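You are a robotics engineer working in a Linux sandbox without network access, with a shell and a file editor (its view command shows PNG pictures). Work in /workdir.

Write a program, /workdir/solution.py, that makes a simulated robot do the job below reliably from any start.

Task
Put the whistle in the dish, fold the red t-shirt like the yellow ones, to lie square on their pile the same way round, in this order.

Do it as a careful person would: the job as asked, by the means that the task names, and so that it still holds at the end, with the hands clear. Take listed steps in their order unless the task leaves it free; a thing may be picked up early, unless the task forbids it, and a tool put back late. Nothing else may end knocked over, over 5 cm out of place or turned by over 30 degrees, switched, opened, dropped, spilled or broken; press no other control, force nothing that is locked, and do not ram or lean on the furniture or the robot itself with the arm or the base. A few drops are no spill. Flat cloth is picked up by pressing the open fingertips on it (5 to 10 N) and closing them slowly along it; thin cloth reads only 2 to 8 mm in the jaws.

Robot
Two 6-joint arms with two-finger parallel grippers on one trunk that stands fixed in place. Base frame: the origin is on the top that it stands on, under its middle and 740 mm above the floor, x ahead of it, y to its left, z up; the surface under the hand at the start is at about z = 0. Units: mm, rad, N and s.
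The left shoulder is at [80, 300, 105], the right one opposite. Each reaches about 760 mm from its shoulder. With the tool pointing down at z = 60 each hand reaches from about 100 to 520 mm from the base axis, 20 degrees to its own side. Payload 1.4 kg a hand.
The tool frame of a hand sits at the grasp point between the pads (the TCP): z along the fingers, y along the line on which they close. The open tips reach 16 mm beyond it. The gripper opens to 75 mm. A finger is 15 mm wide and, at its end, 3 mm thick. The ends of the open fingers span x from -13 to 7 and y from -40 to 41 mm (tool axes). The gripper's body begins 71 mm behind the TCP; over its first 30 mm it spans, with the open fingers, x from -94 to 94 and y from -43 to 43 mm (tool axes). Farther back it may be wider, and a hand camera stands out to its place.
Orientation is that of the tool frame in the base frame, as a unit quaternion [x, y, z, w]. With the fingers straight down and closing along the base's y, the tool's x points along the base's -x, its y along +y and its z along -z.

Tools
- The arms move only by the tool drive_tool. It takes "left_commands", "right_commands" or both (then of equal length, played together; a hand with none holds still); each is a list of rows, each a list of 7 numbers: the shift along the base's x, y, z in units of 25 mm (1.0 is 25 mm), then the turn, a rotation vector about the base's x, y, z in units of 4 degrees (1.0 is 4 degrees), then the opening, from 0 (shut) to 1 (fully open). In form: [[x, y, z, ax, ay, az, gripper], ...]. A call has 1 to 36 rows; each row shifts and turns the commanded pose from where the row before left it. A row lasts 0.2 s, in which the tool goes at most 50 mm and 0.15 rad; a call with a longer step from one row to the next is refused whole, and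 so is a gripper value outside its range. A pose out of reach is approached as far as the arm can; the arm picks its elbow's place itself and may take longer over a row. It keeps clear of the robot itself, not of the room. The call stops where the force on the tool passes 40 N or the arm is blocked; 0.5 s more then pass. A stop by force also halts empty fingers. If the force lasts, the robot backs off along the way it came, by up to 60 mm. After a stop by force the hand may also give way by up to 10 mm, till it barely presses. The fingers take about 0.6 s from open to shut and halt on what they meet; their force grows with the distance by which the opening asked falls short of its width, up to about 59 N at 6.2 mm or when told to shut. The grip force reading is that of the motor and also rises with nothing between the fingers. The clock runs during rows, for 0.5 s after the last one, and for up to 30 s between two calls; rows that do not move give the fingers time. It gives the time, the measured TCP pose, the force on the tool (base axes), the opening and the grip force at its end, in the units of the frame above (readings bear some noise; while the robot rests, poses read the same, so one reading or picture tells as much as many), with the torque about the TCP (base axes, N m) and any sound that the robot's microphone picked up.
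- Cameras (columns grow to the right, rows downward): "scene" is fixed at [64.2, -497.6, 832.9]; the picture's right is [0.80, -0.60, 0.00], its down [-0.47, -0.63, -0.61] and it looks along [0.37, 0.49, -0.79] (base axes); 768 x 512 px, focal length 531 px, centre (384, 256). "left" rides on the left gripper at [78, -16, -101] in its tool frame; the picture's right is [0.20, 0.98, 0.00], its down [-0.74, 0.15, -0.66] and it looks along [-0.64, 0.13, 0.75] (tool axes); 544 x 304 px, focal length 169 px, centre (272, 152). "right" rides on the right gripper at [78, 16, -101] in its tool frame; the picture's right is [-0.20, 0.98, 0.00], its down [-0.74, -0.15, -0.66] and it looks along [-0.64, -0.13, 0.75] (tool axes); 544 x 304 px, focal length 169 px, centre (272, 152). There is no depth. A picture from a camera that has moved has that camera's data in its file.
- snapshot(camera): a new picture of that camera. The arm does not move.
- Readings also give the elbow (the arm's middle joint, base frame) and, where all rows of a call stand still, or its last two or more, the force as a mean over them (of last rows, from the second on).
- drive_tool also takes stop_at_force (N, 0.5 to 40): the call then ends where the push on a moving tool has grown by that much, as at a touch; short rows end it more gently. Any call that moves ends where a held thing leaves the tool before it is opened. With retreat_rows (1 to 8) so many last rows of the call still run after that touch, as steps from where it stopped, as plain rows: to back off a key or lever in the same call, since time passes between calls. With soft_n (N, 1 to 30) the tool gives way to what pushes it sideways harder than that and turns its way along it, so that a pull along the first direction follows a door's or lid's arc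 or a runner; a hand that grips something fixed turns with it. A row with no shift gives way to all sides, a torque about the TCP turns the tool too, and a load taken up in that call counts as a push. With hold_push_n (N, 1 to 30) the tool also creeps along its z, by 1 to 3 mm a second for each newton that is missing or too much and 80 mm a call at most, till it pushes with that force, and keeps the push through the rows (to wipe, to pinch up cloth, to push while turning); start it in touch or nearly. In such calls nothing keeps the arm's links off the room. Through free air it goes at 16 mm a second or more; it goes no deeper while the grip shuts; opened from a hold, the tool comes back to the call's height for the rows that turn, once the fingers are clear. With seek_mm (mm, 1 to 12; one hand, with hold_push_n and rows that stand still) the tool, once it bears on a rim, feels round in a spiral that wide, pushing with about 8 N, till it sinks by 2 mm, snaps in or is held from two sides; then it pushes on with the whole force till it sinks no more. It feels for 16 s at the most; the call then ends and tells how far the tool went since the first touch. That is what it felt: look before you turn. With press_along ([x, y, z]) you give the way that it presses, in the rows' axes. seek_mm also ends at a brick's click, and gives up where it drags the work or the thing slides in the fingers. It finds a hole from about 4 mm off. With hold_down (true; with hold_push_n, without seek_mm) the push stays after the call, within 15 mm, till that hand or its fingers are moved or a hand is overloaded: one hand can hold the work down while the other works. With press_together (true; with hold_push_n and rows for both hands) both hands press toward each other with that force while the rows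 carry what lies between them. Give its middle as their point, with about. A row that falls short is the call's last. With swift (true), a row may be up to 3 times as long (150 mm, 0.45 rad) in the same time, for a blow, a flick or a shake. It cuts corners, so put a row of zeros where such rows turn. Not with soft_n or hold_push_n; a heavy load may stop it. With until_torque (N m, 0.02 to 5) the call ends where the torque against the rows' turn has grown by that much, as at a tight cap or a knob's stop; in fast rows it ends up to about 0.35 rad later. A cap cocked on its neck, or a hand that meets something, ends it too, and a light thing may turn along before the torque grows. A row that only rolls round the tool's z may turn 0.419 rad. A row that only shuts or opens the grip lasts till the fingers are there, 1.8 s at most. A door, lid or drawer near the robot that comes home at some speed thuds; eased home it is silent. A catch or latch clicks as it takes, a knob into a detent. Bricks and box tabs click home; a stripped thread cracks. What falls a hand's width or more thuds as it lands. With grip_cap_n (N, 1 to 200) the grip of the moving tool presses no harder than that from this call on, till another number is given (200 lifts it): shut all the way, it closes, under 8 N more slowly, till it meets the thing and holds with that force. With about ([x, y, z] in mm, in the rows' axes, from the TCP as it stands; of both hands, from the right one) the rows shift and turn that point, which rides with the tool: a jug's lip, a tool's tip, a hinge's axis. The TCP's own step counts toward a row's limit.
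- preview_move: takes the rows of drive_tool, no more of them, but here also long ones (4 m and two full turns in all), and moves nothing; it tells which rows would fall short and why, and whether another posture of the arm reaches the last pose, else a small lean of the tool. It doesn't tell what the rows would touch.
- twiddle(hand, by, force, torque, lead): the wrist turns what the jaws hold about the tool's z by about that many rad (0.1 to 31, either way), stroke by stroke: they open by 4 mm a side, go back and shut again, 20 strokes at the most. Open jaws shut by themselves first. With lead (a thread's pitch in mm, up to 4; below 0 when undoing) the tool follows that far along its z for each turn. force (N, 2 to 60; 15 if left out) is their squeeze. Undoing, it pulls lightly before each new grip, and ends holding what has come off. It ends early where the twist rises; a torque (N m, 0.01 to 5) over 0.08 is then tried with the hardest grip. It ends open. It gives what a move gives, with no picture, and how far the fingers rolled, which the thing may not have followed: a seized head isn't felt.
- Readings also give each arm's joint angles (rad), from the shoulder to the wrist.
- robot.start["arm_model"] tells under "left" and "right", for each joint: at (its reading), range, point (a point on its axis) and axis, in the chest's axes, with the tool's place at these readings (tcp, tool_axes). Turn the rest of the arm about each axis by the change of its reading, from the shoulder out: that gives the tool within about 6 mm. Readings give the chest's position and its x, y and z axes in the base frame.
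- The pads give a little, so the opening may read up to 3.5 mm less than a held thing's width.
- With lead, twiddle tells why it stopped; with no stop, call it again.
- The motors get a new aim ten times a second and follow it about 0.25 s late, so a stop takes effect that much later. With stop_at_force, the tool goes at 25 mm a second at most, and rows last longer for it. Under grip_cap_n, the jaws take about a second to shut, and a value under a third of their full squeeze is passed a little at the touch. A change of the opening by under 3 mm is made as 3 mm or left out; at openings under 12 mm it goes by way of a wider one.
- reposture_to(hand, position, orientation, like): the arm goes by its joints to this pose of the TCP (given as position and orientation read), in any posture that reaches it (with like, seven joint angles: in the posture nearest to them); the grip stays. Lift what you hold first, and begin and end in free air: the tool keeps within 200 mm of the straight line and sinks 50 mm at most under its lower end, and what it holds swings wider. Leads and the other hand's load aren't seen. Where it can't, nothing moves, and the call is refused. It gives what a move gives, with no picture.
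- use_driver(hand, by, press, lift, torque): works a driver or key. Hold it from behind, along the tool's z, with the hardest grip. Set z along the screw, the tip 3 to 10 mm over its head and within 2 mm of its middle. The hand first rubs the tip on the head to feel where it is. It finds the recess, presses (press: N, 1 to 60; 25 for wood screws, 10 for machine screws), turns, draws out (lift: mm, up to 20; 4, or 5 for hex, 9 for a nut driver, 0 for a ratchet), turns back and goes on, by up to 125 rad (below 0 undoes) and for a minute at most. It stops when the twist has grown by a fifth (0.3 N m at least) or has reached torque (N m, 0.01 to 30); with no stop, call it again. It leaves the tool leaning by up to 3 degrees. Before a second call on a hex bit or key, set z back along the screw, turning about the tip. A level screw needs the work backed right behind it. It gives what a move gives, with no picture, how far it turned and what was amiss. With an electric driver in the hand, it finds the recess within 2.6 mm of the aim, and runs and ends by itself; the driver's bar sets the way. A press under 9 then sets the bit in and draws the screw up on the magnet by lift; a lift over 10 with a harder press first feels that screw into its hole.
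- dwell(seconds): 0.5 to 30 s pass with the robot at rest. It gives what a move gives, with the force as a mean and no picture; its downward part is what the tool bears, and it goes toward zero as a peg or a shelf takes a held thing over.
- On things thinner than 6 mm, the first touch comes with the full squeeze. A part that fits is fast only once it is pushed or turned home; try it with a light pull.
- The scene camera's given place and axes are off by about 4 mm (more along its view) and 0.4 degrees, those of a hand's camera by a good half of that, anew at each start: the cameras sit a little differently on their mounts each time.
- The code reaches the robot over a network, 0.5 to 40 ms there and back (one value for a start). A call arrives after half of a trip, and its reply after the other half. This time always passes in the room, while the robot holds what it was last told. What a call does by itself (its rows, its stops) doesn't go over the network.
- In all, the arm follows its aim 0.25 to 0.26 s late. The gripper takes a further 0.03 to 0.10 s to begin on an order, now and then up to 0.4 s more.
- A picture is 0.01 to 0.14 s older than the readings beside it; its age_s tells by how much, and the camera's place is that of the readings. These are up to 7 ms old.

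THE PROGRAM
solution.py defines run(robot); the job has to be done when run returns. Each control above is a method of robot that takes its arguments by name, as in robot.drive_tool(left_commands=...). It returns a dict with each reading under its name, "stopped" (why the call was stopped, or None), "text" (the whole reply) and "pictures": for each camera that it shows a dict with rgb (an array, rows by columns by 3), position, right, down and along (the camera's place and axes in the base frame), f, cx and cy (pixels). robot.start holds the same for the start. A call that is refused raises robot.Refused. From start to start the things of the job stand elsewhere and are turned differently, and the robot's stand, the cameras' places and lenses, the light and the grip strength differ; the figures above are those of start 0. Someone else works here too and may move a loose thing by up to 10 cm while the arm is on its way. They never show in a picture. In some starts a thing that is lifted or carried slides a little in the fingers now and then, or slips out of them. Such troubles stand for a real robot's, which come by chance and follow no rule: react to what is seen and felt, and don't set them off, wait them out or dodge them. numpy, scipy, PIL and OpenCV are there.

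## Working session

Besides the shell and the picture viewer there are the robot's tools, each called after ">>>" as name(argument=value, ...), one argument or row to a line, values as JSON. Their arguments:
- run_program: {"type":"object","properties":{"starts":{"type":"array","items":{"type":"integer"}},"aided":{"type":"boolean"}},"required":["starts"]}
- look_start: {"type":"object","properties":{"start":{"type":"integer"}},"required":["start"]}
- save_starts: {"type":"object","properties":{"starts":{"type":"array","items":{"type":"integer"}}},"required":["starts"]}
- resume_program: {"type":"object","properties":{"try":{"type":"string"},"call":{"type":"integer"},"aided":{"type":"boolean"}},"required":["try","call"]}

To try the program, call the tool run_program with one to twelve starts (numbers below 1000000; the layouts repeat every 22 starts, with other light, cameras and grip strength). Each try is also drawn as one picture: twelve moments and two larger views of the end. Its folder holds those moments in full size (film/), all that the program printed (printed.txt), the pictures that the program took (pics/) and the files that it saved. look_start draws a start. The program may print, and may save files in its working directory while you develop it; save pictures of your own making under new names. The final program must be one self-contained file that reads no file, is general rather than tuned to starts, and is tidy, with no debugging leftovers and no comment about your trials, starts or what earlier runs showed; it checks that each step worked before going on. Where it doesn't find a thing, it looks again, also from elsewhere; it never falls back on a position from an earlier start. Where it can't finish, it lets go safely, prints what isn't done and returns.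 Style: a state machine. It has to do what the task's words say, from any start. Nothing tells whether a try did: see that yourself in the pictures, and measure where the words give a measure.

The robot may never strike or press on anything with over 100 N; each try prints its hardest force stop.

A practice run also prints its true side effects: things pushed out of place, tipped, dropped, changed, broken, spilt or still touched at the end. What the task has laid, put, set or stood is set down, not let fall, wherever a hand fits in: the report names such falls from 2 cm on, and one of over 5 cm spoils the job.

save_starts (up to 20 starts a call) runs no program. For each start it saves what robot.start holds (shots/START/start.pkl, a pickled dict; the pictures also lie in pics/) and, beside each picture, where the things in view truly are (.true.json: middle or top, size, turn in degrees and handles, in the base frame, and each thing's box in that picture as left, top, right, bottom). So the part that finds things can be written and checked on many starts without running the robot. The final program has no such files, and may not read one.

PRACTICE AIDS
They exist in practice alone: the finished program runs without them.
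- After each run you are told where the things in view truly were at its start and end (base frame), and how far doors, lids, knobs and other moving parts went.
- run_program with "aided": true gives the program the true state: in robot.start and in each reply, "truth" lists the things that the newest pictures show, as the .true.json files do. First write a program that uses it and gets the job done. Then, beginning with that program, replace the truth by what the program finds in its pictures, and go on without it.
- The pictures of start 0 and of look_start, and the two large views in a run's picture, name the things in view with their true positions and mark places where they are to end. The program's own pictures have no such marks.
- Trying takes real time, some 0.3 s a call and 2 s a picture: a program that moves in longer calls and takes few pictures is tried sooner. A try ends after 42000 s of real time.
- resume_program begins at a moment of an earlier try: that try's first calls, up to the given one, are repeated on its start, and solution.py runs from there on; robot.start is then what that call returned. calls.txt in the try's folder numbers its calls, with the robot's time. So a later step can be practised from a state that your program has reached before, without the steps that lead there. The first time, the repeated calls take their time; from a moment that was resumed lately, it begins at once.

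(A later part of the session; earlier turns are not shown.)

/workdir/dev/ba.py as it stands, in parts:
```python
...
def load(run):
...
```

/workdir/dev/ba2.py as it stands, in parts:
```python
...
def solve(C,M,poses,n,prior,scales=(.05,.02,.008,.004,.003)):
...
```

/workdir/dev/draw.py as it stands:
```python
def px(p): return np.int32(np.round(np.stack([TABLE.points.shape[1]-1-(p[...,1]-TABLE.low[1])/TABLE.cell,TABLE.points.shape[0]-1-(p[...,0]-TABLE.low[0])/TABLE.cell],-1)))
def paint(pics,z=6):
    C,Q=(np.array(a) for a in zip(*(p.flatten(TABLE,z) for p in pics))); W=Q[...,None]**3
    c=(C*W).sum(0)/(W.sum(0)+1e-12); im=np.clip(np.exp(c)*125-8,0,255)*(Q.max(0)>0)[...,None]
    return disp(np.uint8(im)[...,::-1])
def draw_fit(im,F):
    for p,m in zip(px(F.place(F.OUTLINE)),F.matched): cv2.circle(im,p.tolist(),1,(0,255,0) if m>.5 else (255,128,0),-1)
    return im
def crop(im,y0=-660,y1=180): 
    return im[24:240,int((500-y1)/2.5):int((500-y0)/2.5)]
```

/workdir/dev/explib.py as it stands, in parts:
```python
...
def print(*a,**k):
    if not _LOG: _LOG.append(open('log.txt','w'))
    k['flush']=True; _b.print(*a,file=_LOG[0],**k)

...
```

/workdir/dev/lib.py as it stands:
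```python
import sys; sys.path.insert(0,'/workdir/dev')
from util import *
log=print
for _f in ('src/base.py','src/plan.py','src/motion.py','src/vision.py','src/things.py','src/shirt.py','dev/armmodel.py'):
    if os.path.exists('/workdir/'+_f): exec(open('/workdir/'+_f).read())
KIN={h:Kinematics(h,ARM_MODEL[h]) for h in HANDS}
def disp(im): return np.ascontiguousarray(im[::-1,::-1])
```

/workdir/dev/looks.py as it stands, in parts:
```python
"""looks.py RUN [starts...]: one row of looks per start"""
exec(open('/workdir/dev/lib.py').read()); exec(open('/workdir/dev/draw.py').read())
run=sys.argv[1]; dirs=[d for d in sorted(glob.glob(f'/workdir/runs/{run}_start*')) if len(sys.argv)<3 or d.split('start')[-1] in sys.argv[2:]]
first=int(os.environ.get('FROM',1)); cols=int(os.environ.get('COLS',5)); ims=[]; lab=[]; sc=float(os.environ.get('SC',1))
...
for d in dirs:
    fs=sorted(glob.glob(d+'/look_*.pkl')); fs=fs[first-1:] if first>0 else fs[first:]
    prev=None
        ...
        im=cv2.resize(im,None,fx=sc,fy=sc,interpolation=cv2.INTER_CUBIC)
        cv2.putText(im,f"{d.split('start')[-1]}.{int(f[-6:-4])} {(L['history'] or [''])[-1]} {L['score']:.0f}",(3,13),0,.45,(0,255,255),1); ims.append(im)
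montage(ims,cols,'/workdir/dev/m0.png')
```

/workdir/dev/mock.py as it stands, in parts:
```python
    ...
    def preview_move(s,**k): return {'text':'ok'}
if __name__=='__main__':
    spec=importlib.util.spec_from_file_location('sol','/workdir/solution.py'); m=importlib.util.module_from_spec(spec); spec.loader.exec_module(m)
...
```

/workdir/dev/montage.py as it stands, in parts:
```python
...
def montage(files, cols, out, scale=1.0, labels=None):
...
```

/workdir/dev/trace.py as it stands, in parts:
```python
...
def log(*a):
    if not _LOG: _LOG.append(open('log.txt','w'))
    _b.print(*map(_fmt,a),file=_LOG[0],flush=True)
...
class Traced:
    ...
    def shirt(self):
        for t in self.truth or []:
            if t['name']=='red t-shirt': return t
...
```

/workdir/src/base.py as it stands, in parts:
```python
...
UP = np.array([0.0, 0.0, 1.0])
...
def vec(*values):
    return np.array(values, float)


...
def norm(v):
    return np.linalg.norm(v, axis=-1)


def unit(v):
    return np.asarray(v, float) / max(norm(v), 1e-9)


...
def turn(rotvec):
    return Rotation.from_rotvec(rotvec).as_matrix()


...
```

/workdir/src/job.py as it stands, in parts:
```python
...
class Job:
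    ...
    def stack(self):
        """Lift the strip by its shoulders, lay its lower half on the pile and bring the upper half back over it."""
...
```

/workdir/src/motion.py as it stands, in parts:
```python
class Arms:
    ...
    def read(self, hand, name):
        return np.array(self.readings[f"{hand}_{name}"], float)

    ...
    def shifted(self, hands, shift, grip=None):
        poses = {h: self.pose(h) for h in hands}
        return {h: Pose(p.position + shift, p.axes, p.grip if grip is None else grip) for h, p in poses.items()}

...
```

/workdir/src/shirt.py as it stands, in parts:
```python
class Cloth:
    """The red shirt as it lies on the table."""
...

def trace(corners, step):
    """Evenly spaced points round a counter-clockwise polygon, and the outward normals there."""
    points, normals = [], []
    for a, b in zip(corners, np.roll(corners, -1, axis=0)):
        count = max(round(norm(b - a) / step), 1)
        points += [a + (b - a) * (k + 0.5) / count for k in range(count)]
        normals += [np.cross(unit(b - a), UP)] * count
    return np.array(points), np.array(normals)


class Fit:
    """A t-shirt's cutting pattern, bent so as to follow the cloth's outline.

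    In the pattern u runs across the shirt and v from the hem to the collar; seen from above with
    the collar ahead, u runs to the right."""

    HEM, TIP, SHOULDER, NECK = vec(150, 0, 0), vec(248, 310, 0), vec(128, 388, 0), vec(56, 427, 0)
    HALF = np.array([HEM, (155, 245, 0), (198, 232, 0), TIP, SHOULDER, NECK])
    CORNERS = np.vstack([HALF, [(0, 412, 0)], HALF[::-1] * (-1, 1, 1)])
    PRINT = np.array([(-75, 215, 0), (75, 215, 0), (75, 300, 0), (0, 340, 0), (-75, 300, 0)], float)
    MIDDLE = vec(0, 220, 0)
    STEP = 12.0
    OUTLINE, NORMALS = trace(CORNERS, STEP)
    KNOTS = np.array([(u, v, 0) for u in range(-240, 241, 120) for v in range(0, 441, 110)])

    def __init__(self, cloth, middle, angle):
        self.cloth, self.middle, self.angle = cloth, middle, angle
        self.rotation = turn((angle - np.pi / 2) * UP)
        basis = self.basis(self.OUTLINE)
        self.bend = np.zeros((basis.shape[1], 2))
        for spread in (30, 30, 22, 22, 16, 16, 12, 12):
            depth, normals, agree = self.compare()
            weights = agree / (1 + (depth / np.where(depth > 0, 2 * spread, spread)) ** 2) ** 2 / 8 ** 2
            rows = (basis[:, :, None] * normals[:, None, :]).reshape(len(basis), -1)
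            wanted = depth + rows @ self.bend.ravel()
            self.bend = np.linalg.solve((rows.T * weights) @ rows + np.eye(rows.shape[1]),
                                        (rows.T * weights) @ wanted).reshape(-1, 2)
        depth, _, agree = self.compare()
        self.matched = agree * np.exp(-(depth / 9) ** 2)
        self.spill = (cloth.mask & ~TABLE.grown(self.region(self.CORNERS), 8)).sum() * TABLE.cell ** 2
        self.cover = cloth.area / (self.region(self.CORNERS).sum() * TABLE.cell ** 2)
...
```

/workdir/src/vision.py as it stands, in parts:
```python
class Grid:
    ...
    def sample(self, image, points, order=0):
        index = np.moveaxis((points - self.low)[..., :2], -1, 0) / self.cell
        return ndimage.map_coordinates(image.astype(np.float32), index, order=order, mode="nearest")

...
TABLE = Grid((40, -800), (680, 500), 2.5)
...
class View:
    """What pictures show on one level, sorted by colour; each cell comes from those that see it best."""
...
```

View /workdir/dev/m0.png

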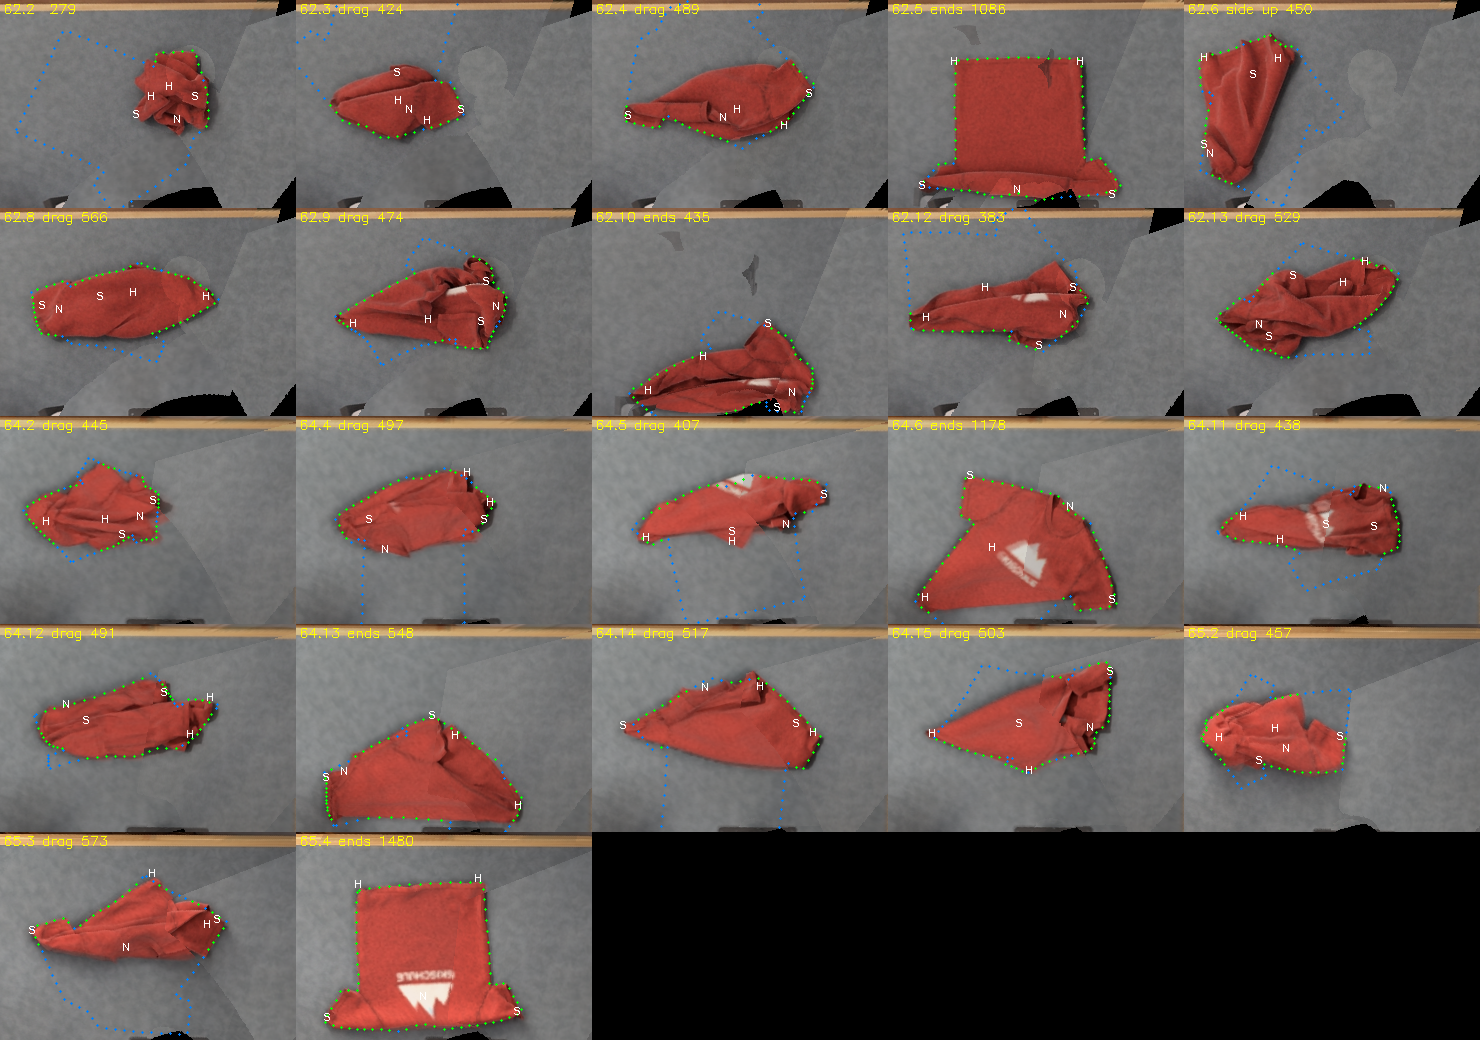

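```bash
cd /workdir; FROM=8 COLS=4 SC=1.3 NOFIT=1 python3 dev/looks.py 038 47; sed -n '/LOOK 10 /,/LOOK 11 /p' runs/038_start47/log.txt | cut -c1-170; grep -h "would meet\|leant\|touch" runs/038_start*/log.txt | sed 's/.*g[0-9]*  *//' | cut -c1-120 | sed 's/[0-9]\+/N/g' | sort | uniq -c | sort -rn | head
```

```text
LOOK 10 call 147 [side up] score 1521 spill 19 area 120044 print 7738/12 hidden 0.00 trust [1,1,1] 0.79
option first side [[331,-70],[388,-397]] 0.21
STATE lay
[148] w1288 t225.8 | l [338, -56, 96] F[-1, 0, 1] w33.2 g0 | r [394, -420, 95] F[-1, 0, 0] w41.6 g0 
[149] snap 56 left 
  aim left [5,-1,0] wrong 0 3829
[150] snap 57 right 
  aim right [2,1,0] wrong 0 4038
[151] w1294 t227.9 | l [345, -52, 24] F[1, -1, 0] w33.2 g0 | r [399, -418, 37] F[1, 0, 1] w41.6 g0 
[152] w1313 t231.1 | l [345, -52, 18] F[0, 0, 8] w3.2 g48 | r [392, -396, 24] F[-2, 0, 3] w2.0 g10 
[153] w1320 t232.0 | l [342, -48, 50] F[-1, 0, -1] w3.0 g48 | r [389, -389, 62] F[0, 0, -1] w2.0 g10 
[154] w1335 t234.1 | l [400, -104, 394] F[2, -2, 3] w2.8 g48 | r [412, -418, 390] F[-1, 1, -2] w2.0 g10 
[155] w1363 t237.8 | l [152, -87, 50] F[1, -2, 1] w2.8 g47 | r [151, -426, 42] F[1, 0, 1] w2.0 g9 
[156] w1370 t240.0 | l [148, -84, 125] F[1, -3, 2] w22.6 g0 | r [157, -433, 122] F[0, 0, -1] w23.0 g0 
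STATE inspect
[157] w1372 t243.1 | l [388, 201, 472] F[-1, -1, -2] w22.6 g0 | r [253, -555, 372] F[1, 0, 2] w23.0 g0 
[158] snap 58 scene {own_corners:[[389,-413,2],[203,-442,5],[270,-129,34],[406,-126,1]] neck:[238,-104,25] lies_open:0.62 top_z:45}
[159] snap 59 left 
[160] snap 60 right 
LOOK 11 call 160 [first side] score 836 spill 0 area 93419 print 0/0 hidden 0.00 trust [1,1,1] 0.62
     12 left hand out of reach, approached as far as the arm can: row N (row N: the arm would meet the other arm; short by N.
     10 left hand out of reach, approached as far as the arm can: row N (row N: the arm would meet the other arm; short by N.N m
     10 left hand out of reach, approached as far as the arm can: row N (row N: the arm would meet the other arm; short by N.N 
      6 the left forearm leant on something, up to N N
      5 right hand out of reach, approached as far as the arm can: row N (row N: the arm would meet the other arm; short by N.N
      3 left hand out of reach, approached as far as the arm can: row N (row N: the arm would meet the other arm; short by N.N
      2 right hand out of reach, approached as far as the arm can: row N (row N: the arm would meet the other arm; short by N.
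      1 the right upper arm leant on something, up to N N stops so far: N
      1 stopped in row N (left hand): the arm was blocked (arm near the other arm); the commanded pose is now the measured one l
      1 right hand out of reach, approached as far as the arm can: row N (row N: the arm would meet the other arm; short by N.N 
```

View /workdir/dev/m0.png

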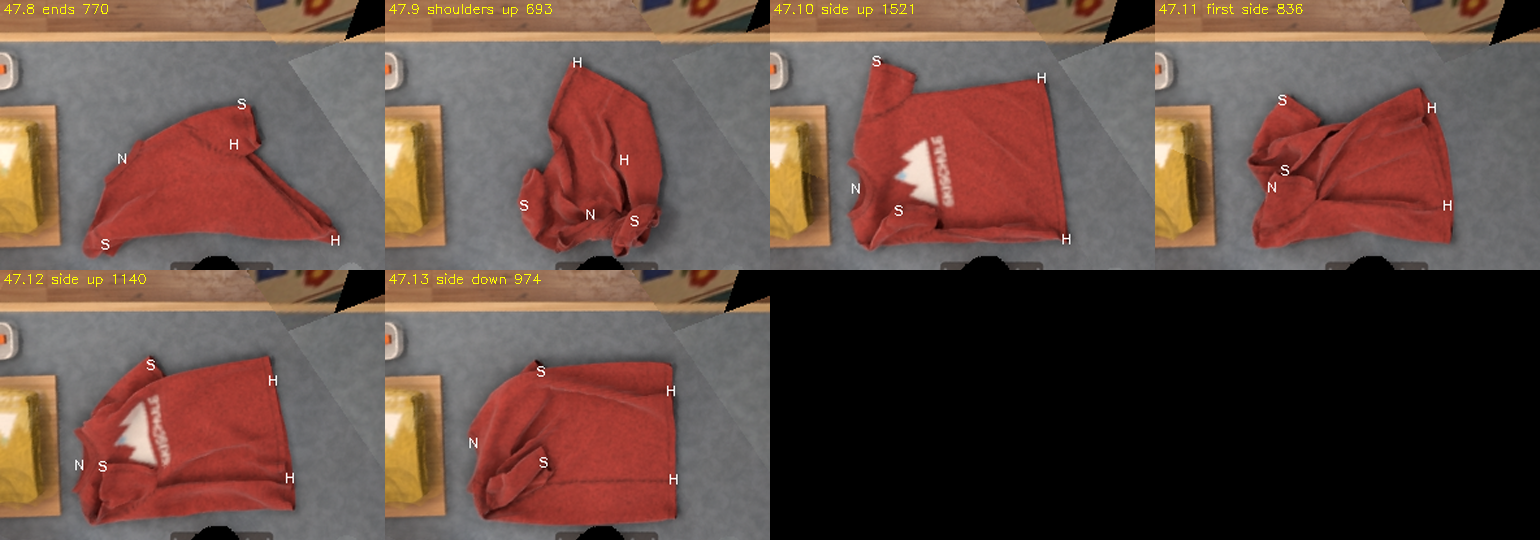

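```bash
cd /workdir; for s in 46 47 48 53 54 57 62 64 65; do echo "== $s: $(python3 - <<E
import re
L=open('/workdir/runs/038_start$s/log.txt').read().split('\n')
out=[]
for i,l in enumerate(L):
    if l.startswith('  aim') and not L[i+1].startswith(('  aim',)) and 'snap' not in L[i+1]:
        for m in L[i+2:i+3]:
            out.append(' '.join(f'{h}z{z}:{w}/{g}' for h,z,w,g in re.findall(r'\| (\w) \[-?\d+, -?\d+, (-?\d+)\] F\[.*?\] w([\d.]+) g(\d+)',m)))
print(' | '.join(out))
E
)"; done; grep -n "grip_cap\|def take\|def scoop\|def sweep\|def pinch" dev/exp5lib.py dev/exp7lib.py | head; sed -n 150,156p runs/038_start47/calls.txt | cut -c1-300
```

```text
== 46: rz22:2.7/55 | rz17:2.7/9 | lz25:3.8/18 rz19:2.7/9 | lz56:0.0/42 rz42:0.0/41 | lz37:0.0/42 rz41:0.0/42 | lz29:0.0/42 rz47:0.0/42 | rz20:3.0/54 | rz19:3.5/14 | rz18:3.5/19 | lz27:3.5/12 rz18:2.7/9 | lz24:2.7/9 rz26:3.8/13 | lz24:2.7/9 rz22:3.0/7
== 47: rz29:5.6/6 | rz19:3.6/14 | lz20:4.4/17 rz18:1.6/0 | rz18:0.0/38 | rz29:0.0/14 | rz25:1.8/29 | lz20:2.6/7 rz20:2.4/8 | lz15:2.2/52 rz14:2.6/21 | lz20:3.2/16 rz14:2.6/11 | lz18:3.2/48 rz24:2.0/10 | lz20:3.2/14 rz16:2.6/8 | lz20:2.6/7 rz16:2.6/13
== 48: rz30:3.4/55 | rz18:3.6/21 | lz22:3.6/18 rz19:2.4/7 | rz25:3.2/43 | rz17:2.8/12 | lz24:2.8/9 rz25:3.4/15 |  | lz26:2.2/22 rz19:4.6/16 |  |  | rz19:2.2/42 | rz18:4.4/19 | lz21:2.8/11 rz18:2.8/16
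== 53: rz27:6.2/43 | rz18:3.0/6 | lz18:1.6/53 rz22:3.8/10 | lz22:0.0/41 rz22:1.6/53 | lz19:0.0/0 rz18:3.2/15 | lz20:0.0/38 rz19:3.0/15 | lz19:0.0/10 rz18:3.5/12 | lz17:0.0/41 rz15:1.1/0 | rz20:3.2/44 | lz17:2.7/6 rz17:1.4/0 | rz18:2.7/8 | lz20:3.2/11 rz22:4.6/17 | lz11:2.2/10 rz24:3.0/16 | lz16:1.6/53 rz18:4.9/16 | lz13:2.4/8 rz19:3.2/12
== 54: rz28:7.5/9 | rz17:2.6/10 | lz23:4.4/14 rz19:3.5/14 | lz26:3.3/11 rz17:2.9/17 | lz20:0.0/41 rz20:3.5/21 | lz26:4.4/14 rz18:4.0/58 | lz24:3.5/13 rz19:1.8/59 | lz22:2.4/59 rz19:3.7/12 | lz21:3.1/13 rz19:2.6/9 | lz22:2.2/11 rz19:2.4/12
== 57: rz27:7.8/18 | rz17:3.1/16 | lz25:2.8/8 rz20:3.9/10 |  | lz22:1.7/52 rz19:2.5/14 | rz20:2.2/56 | rz18:2.8/10 | lz19:2.5/12 rz21:3.4/8 | lz29:2.8/6 rz21:3.1/7 | lz20:0.6/0 rz18:3.4/10 | lz25:0.0/43 rz18:4.2/19 | lz19:0.8/0 rz18:3.9/16 | lz20:2.2/11 rz18:3.4/56 | lz21:2.0/56 rz18:2.8/7
== 62: rz28:11.8/0 | rz22:2.9/36 | rz17:3.1/11 | lz20:2.9/15 rz17:3.6/12 | lz27:4.8/14 rz18:1.0/1 | rz22:0.0/43 | rz24:2.9/53 | rz18:2.6/11 | lz22:3.8/13 rz19:3.6/16 | rz18:1.4/24 | rz22:3.4/55 | rz19:3.1/16
== 64: rz26:3.1/37 | rz15:0.0/42 | rz22:4.4/16 | rz19:2.7/8 | lz19:3.1/10 rz18:2.7/6 | lz24:3.4/10 rz25:3.4/14 | lz27:0.0/37 rz59:0.0/39 | rz23:3.1/26 | rz18:2.7/9 | lz19:2.7/7 rz18:2.4/13 | rz18:2.7/38 | rz18:2.7/9
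== 65: rz26:7.0/7 | rz17:2.9/6 | lz19:3.3/8 rz18:2.2/10 | lz46:0.0/37 rz31:0.0/39
dev/exp5lib.py:9:def pinch(A,T,g=.5,push=6,snap=True,rows=4):
dev/exp5lib.py:131:def scoop_rows(A,h,edge,inward,az,tilt,g,slide,start=10):
dev/exp5lib.py:137:def scoop(A,h,edge,inward,az,tilt,g,slide,start=10,push=3,z=8):
dev/exp5lib.py:157:def sweep(A,edges,inward,T,g=.55,start=10,follow=8,tilt=.1,push=5):
150 226.0 s snapshot
151 227.9 s drive_tool
152 231.1 s drive_tool
153 232.0 s drive_tool
154 234.1 s drive_tool
155 237.8 s drive_tool
156 240.0 s drive_tool
```

```bash
cd /workdir; cat dev/lib.py dev/draw.py dev/mock.py; python3 - <<'E'
import re
s=open('src/shirt.py').read()
s=s[:s.index('def trace(')]
s+='''def trace(corners, step):
    """Evenly spaced points round a counter-clockwise polygon, and the outward normals there."""
    points, normals = [], []
    for a, b in zip(corners, np.roll(corners, -1, axis=0)):
        count = max(round(norm(b - a) / step), 1)
        points += [a + (b - a) * (k + 0.5) / count for k in range(count)]
        normals += [np.cross(unit(b - a), UP)] * count
    return np.array(points), np.array(normals)


class Shape:
    """The outline of the shirt when it has been laid out in a certain way (x ahead, y to the left).

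    The edge nearer than x = loose is the one that the hands let go of, and may lie anyhow."""

    def __init__(self, name, corners, loose, give):
        self.name, self.loose, self.give = name, loose, give
        self.corners = np.array(corners, float) @ np.eye(2, 3)
        outline, normals = trace(self.corners, 12)
        firm = outline[:, 0] > loose
        self.outline, self.normals = outline[firm], normals[firm]
        self.middle = outline.mean(axis=0)
        self.knots = self.middle + np.array([(x, y, 0) for x in range(-180, 181, 120) for y in range(-240, 241, 120)])

    def basis(self, points):
        """The ways in which the shape can be bent, stretched and shifted."""
        bumps = np.exp(-(norm(points[..., None, :] - self.knots) / 130) ** 2)
        return np.concatenate([self.give * bumps, 0.005 * self.give * (points - self.middle)[..., :2],
                               0.05 * np.cross(points - self.middle, UP)[..., :2], 30 + 0 * points[..., :1]], axis=-1)


SLANT = ((0, 0), (185, 150), (200, 120), (285, 130), (275, 275), (245, 350), (180, 425), (110, 455), (0, 490))
BY_SLEEVES = Shape("by sleeves", ((-15, -235), (15, -240), (75, -205), (85, -158), (335, -150), (335, 150), (85, 158),
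                                  (75, 205), (15, 240), (-15, 235)), 0, 8)
HEM_RIGHT = Shape("hem right", SLANT, 5, 14)
HEM_LEFT = Shape("hem left", [(x, -y) for x, y in SLANT[::-1]], 5, 14)
SIDEWAYS = Shape("sideways", ((-115, 0), (150, 0), (155, 245), (198, 232), (248, 310), (128, 388), (56, 427), (0, 412),
                              (-56, 427), (-115, 395)), -70, 8)


class Fit:
    """A shape, placed and bent so as to follow the cloth's outline."""

    def __init__(self, cloth, shape):
        self.cloth, self.shape = cloth, shape
        _, self.middle, angle = max((self.placing(a) for a in np.radians(np.arange(-30, 31, 5))), key=lambda p: p[0])
        self.rotation = turn(angle * UP)
        basis = shape.basis(shape.outline)
        self.bend = np.zeros((basis.shape[1], 2))
        for spread in (30, 30, 22, 22, 16, 16, 12, 12):
            depth, normals, agree = self.compare()
            weights = agree / (1 + (depth / np.where(depth > 0, 2 * spread, spread)) ** 2) ** 2 / 8 ** 2
            rows = (basis[:, :, None] * normals[:, None, :]).reshape(len(basis), -1)
            wanted = depth + rows @ self.bend.ravel()
            self.bend = np.linalg.solve((rows.T * weights) @ rows + np.eye(rows.shape[1]),
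                                        (rows.T * weights) @ wanted).reshape(-1, 2)
        depth, _, agree = self.compare()
        self.matched = agree * np.exp(-(depth / 9) ** 2)
        region = self.region(self.place(trace(shape.corners, 10)[0]))
        near = ((TABLE.points - self.middle) @ self.rotation + shape.middle)[..., 0] < shape.loose + 20
        self.odd = ((region != cloth.mask) * np.where(near, 0.3, 1)).sum() / region.sum()
        self.score = self.matched.mean() - 2 * self.odd - 0.005 * (self.bend ** 2).sum()

    def placing(self, angle):
        """Where the stiff shape fits best at this angle: how well, the place of its middle, the angle."""
        cloth, shape, cell, half = self.cloth, self.shape, 4 * TABLE.cell, 32
        edge = np.exp(-(cloth.depth / 22) ** 2)[..., None] * cloth.normals
        image = cv2.blur(np.float32(np.dstack([edge, cloth.mask])), (4, 4))[::4, ::4]
        rotation = turn(angle * UP)

        def cells(points):
            return np.int32(((points - shape.middle) @ rotation.T)[:, :2] / cell + half + 0.5)

        layers = np.zeros((3, 2 * half + 1, 2 * half + 1), np.float32)
        layers[(slice(2), *cells(shape.outline).T)] = (shape.normals @ rotation.T)[:, :2].T
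        cv2.fillPoly(layers[2], [cells(shape.corners)[:, ::-1]], 0.2)
        image = np.pad(image, ((half, half), (half, half), (0, 0)))
        _, score, _, at = cv2.minMaxLoc(cv2.matchTemplate(image, np.dstack(layers), cv2.TM_CCORR))
        return score, TABLE.low + cell * vec(at[1], at[0], 0), angle

    def place(self, points):
        """Where points of the shape lie on the table."""
        return (self.middle + (points - self.shape.middle) @ self.rotation.T
                + self.shape.basis(points) @ self.bend @ np.eye(2, 3))

    def region(self, points):
        cells = np.int32((points - TABLE.low)[:, 1::-1] / TABLE.cell + 0.5)
        return cv2.fillPoly(np.zeros(self.cloth.mask.shape, np.uint8), [cells], 1) > 0

    def compare(self):
        """For the shape's outline: how deep in the cloth, the cloth's normal, and how well they agree."""
        points = self.place(self.shape.outline)
        normals = np.stack([TABLE.sample(self.cloth.normals[..., k], points, 1) for k in (0, 1)], axis=-1)
        cosine = (normals * (self.shape.normals @ self.rotation.T)[:, :2]).sum(axis=-1)
        return TABLE.sample(self.cloth.depth, points, 1), normals, np.clip((cosine - 0.6) / 0.25, 0, 1)

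    def support(self, point, radius=90):
        """The share of the shape's outline round one of its points that the cloth follows."""
        return self.matched[norm(self.shape.outline - point) < radius].mean()
'''
s=s.replace('''        return np.concatenate([self.give * bumps, 0.005 * self.give * (points - self.middle)[..., :2],
                               0.05 * np.cross(points - self.middle, UP)[..., :2], 30 + 0 * points[..., :1]], axis=-1)''','''        return np.concatenate([self.give * bumps, 0.006 * self.give * (points - self.middle)[..., :2],
                               30 + 0 * points[..., :1]], axis=-1)''')
open('src/shirt.py','w').write(s)
E
cat > dev/t_fit.py <<'E'
"""t_fit.py RUN: best shape for each look"""
exec(open('/workdir/dev/lib.py').read()); exec(open('/workdir/dev/draw.py').read())
class FakePic:
    def __init__(s,L): s.L=L
    def flatten(s,grid,z): return np.float32(s.L['colours']),np.float32(s.L['quality'])
def looks(run):
    for d in sorted(glob.glob(f'/workdir/runs/{run}_start*')):
        prev=None
        for f in sorted(glob.glob(d+'/look_*.pkl')):
            L=pickle.load(open(f,'rb'))
            if prev==L['history']: continue
            prev=L['history']; yield f"{d.split('start')[-1]}.{int(f[-6:-4])}",L
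if __name__=='__main__':
    res=[]
    for run in sys.argv[1:]:
      for name,L in looks(run):
        c=Cloth(View([FakePic(L)],6))
        if c.area<70000: continue
        fits=sorted((Fit(c,s) for s in (BY_SLEEVES,HEM_RIGHT,HEM_LEFT,SIDEWAYS)),key=lambda f:-f.score); f=fits[0]
        im=disp(L['im'][...,::-1])
        for p,m in zip(px(f.place(f.shape.outline)),f.matched): cv2.circle(im,p.tolist(),1,(0,255,0) if m>.5 else (255,128,0),-1)
        im=crop(im,-620,100)[20:]
        cv2.putText(im,f"{name} {f.shape.name} {f.score:.2f} ({fits[1].score:.2f})",(3,13),0,.45,(0,255,255),1); res.append((f.score,im))
    res.sort(key=lambda r:-r[0])
    montage([r[1] for r in res],6,'/workdir/dev/m0.png')
E
time python3 dev/t_fit.py 038
```

```text
import sys; sys.path.insert(0,'/workdir/dev')
from util import *
log=print
for _f in ('src/base.py','src/plan.py','src/motion.py','src/vision.py','src/things.py','src/shirt.py','dev/armmodel.py'):
    if os.path.exists('/workdir/'+_f): exec(open('/workdir/'+_f).read())
KIN={h:Kinematics(h,ARM_MODEL[h]) for h in HANDS}
def disp(im): return np.ascontiguousarray(im[::-1,::-1])
def px(p): return np.int32(np.round(np.stack([TABLE.points.shape[1]-1-(p[...,1]-TABLE.low[1])/TABLE.cell,TABLE.points.shape[0]-1-(p[...,0]-TABLE.low[0])/TABLE.cell],-1)))
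def paint(pics,z=6):
    C,Q=(np.array(a) for a in zip(*(p.flatten(TABLE,z) for p in pics))); W=Q[...,None]**3
    c=(C*W).sum(0)/(W.sum(0)+1e-12); im=np.clip(np.exp(c)*125-8,0,255)*(Q.max(0)>0)[...,None]
    return disp(np.uint8(im)[...,::-1])
def draw_fit(im,F):
    for p,m in zip(px(F.place(F.OUTLINE)),F.matched): cv2.circle(im,p.tolist(),1,(0,255,0) if m>.5 else (255,128,0),-1)
    return im
def crop(im,y0=-660,y1=180): 
    return im[24:240,int((500-y1)/2.5):int((500-y0)/2.5)]
"""Kinematics-only stand-in for the robot with a flat picture world, to catch errors before a slow run."""
import pickle, json, sys, numpy as np, importlib.util, os, cv2, glob, time
from scipy.spatial.transform import Rotation
sys.path[:0]=['/workdir/src','/workdir/dev']
from base import Kinematics, vec
from armmodel import ARM_MODEL
from util import load_pic
KIN={h:Kinematics(h,ARM_MODEL[h]) for h in ('left','right')}
CAM={'left':(vec(78,-16,-100.3),vec(.203,.979,0),vec(-.643,.133,.754)),'right':(vec(77.7,14.8,-100.5),vec(-.203,.979,0),vec(-.643,-.133,.754))}
def H(c,z): 
    K=np.array([[c['f'],0,c['cx']],[0,c['f'],c['cy']],[0,0,1]]); R=np.array([c['right'],c['down'],c['along']])
    return K@R@np.array([[1,0,0],[0,1,0],[0,0,z]]-np.outer(c['position'],[0,0,1]))
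last=lambda r:load_pic(sorted(glob.glob(f'/workdir/runs/{r}/pics/*scene.png'))[-1])
class Refused(Exception): pass
class Mock:
    Refused=Refused
    def __init__(s,seq):
        s.start=pickle.load(open(f'/workdir/shots/4/start.pkl','rb'))
        s.start['truth']=json.load(open(f'/workdir/shots/4/pics/000_scene.true.json'))['things']
        s.r={k:v for k,v in s.start.items()}; s.pre={}; s.seq=seq; s.k=0; s.held=False; s.whistle=False
    def drive_tool(s,left_commands=None,right_commands=None,swift=False,**kw):
        r=dict(s.r)
        if left_commands and right_commands: assert len(left_commands)==len(right_commands)
        for h,rows in (('left',left_commands),('right',right_commands)):
            if not rows: continue
            assert 1<=len(rows)<=36
            p=np.array(r[h+'_position'],float); R=Rotation.from_quat(r[h+'_orientation'])
            p[2]-=s.pre.pop(h,0)
            if kw.get('hold_push_n'): s.pre[h]=12 if kw['hold_push_n']>4 else 6
            for row in rows:
                d=np.array(row[:3])*25; rv=np.radians(np.array(row[3:6])*4); f=3 if swift else 1
                assert np.linalg.norm(d)<=50*f and np.linalg.norm(rv)<=.15*f and 0<=row[6]<=1,(d,rv)
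                p=p+d; R=Rotation.from_rotvec(rv)*R
                q,mg=KIN[h].inverse(p,R.as_matrix())
                if mg<0 and (q[2]<.45 or np.delete(np.minimum(q-KIN[h].low,KIN[h].high-q),2).min()<0): print('MOCK unreachable',h,p.round(),q.round(2))
            q=q.copy(); q[[0,4,5]]*=KIN[h].sign; q[4]+=np.pi/2; r[h+'_joint angles']=list(np.insert(q,2,0))
            r[h+'_position']=list(map(float,p.round(1))); r[h+'_orientation']=list(map(float,R.as_quat())); r[h+'_gripper_width']=max(17 if s.k==0 else 3,75*row[6]); r[h+'_grip_force']=15 if row[6]==0 else 0
        held=r['left_grip_force']+r['right_grip_force']>5
        if s.held and not held: s.k=min(s.k+1,len(s.seq)-1)
        s.held=held
        r['time']=round(r['time']+.5+.2*len(rows or left_commands),1); r['pictures']={}
        r['stopped']=None; r['text']=''; s.r=r
        return s.r
    def snapshot(s,camera):
        c=dict(s.seq[s.k]); c['rgb']=c['rgb'].copy()
        if s.k:
            c['rgb'][330:362,478:522]=c['rgb'][330:362,430:474]
            uv=H(c,11)@np.array([[481,256,1],[531,256,1],[531,274,1],[481,274,1]]).T; cv2.fillPoly(c['rgb'],[np.int32((uv[:2]/uv[2]).T)],(230,110,40))
        if camera!='scene':
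            p=np.array(s.r[camera+'_position']); R=Rotation.from_quat(s.r[camera+'_orientation']).as_matrix(); o,r,a=CAM[camera]
            d=dict(position=p+R@o,right=R@r,down=R@np.cross(a,r),along=R@a,f=169,cx=272,cy=152)
            z=12 if p[1]>100 and p[2]<200 else 0
            d['rgb']=cv2.warpPerspective(c['rgb'],H(d,z)@np.linalg.inv(H(c,z)),(544,304)); c=d
        return {'stopped':None,'pictures':{camera:c},'truth':s.r['truth']}
    def dwell(s,seconds): return s.r
    def preview_move(s,**k): return {'text':'ok'}
if __name__=='__main__':
    spec=importlib.util.spec_from_file_location('sol','/workdir/solution.py'); m=importlib.util.module_from_spec(spec); spec.loader.exec_module(m)
    os.makedirs('/tmp/mock',exist_ok=True); os.chdir('/tmp/mock')
    heap=load_pic('/workdir/shots/4/pics/000_scene.png'); rope=last('029_start4')
    m.run(Mock([heap,heap,rope,rope,last('006_start4') if len(sys.argv)>1 else load_pic('/workdir/runs/008_start4/pics/050_scene.png'),last('011_start4'),last('028_start4'),last('029_start4'),last('037_start4')]))
real	0m14.599s
user	0m13.815s
sys	0m0.564s
```

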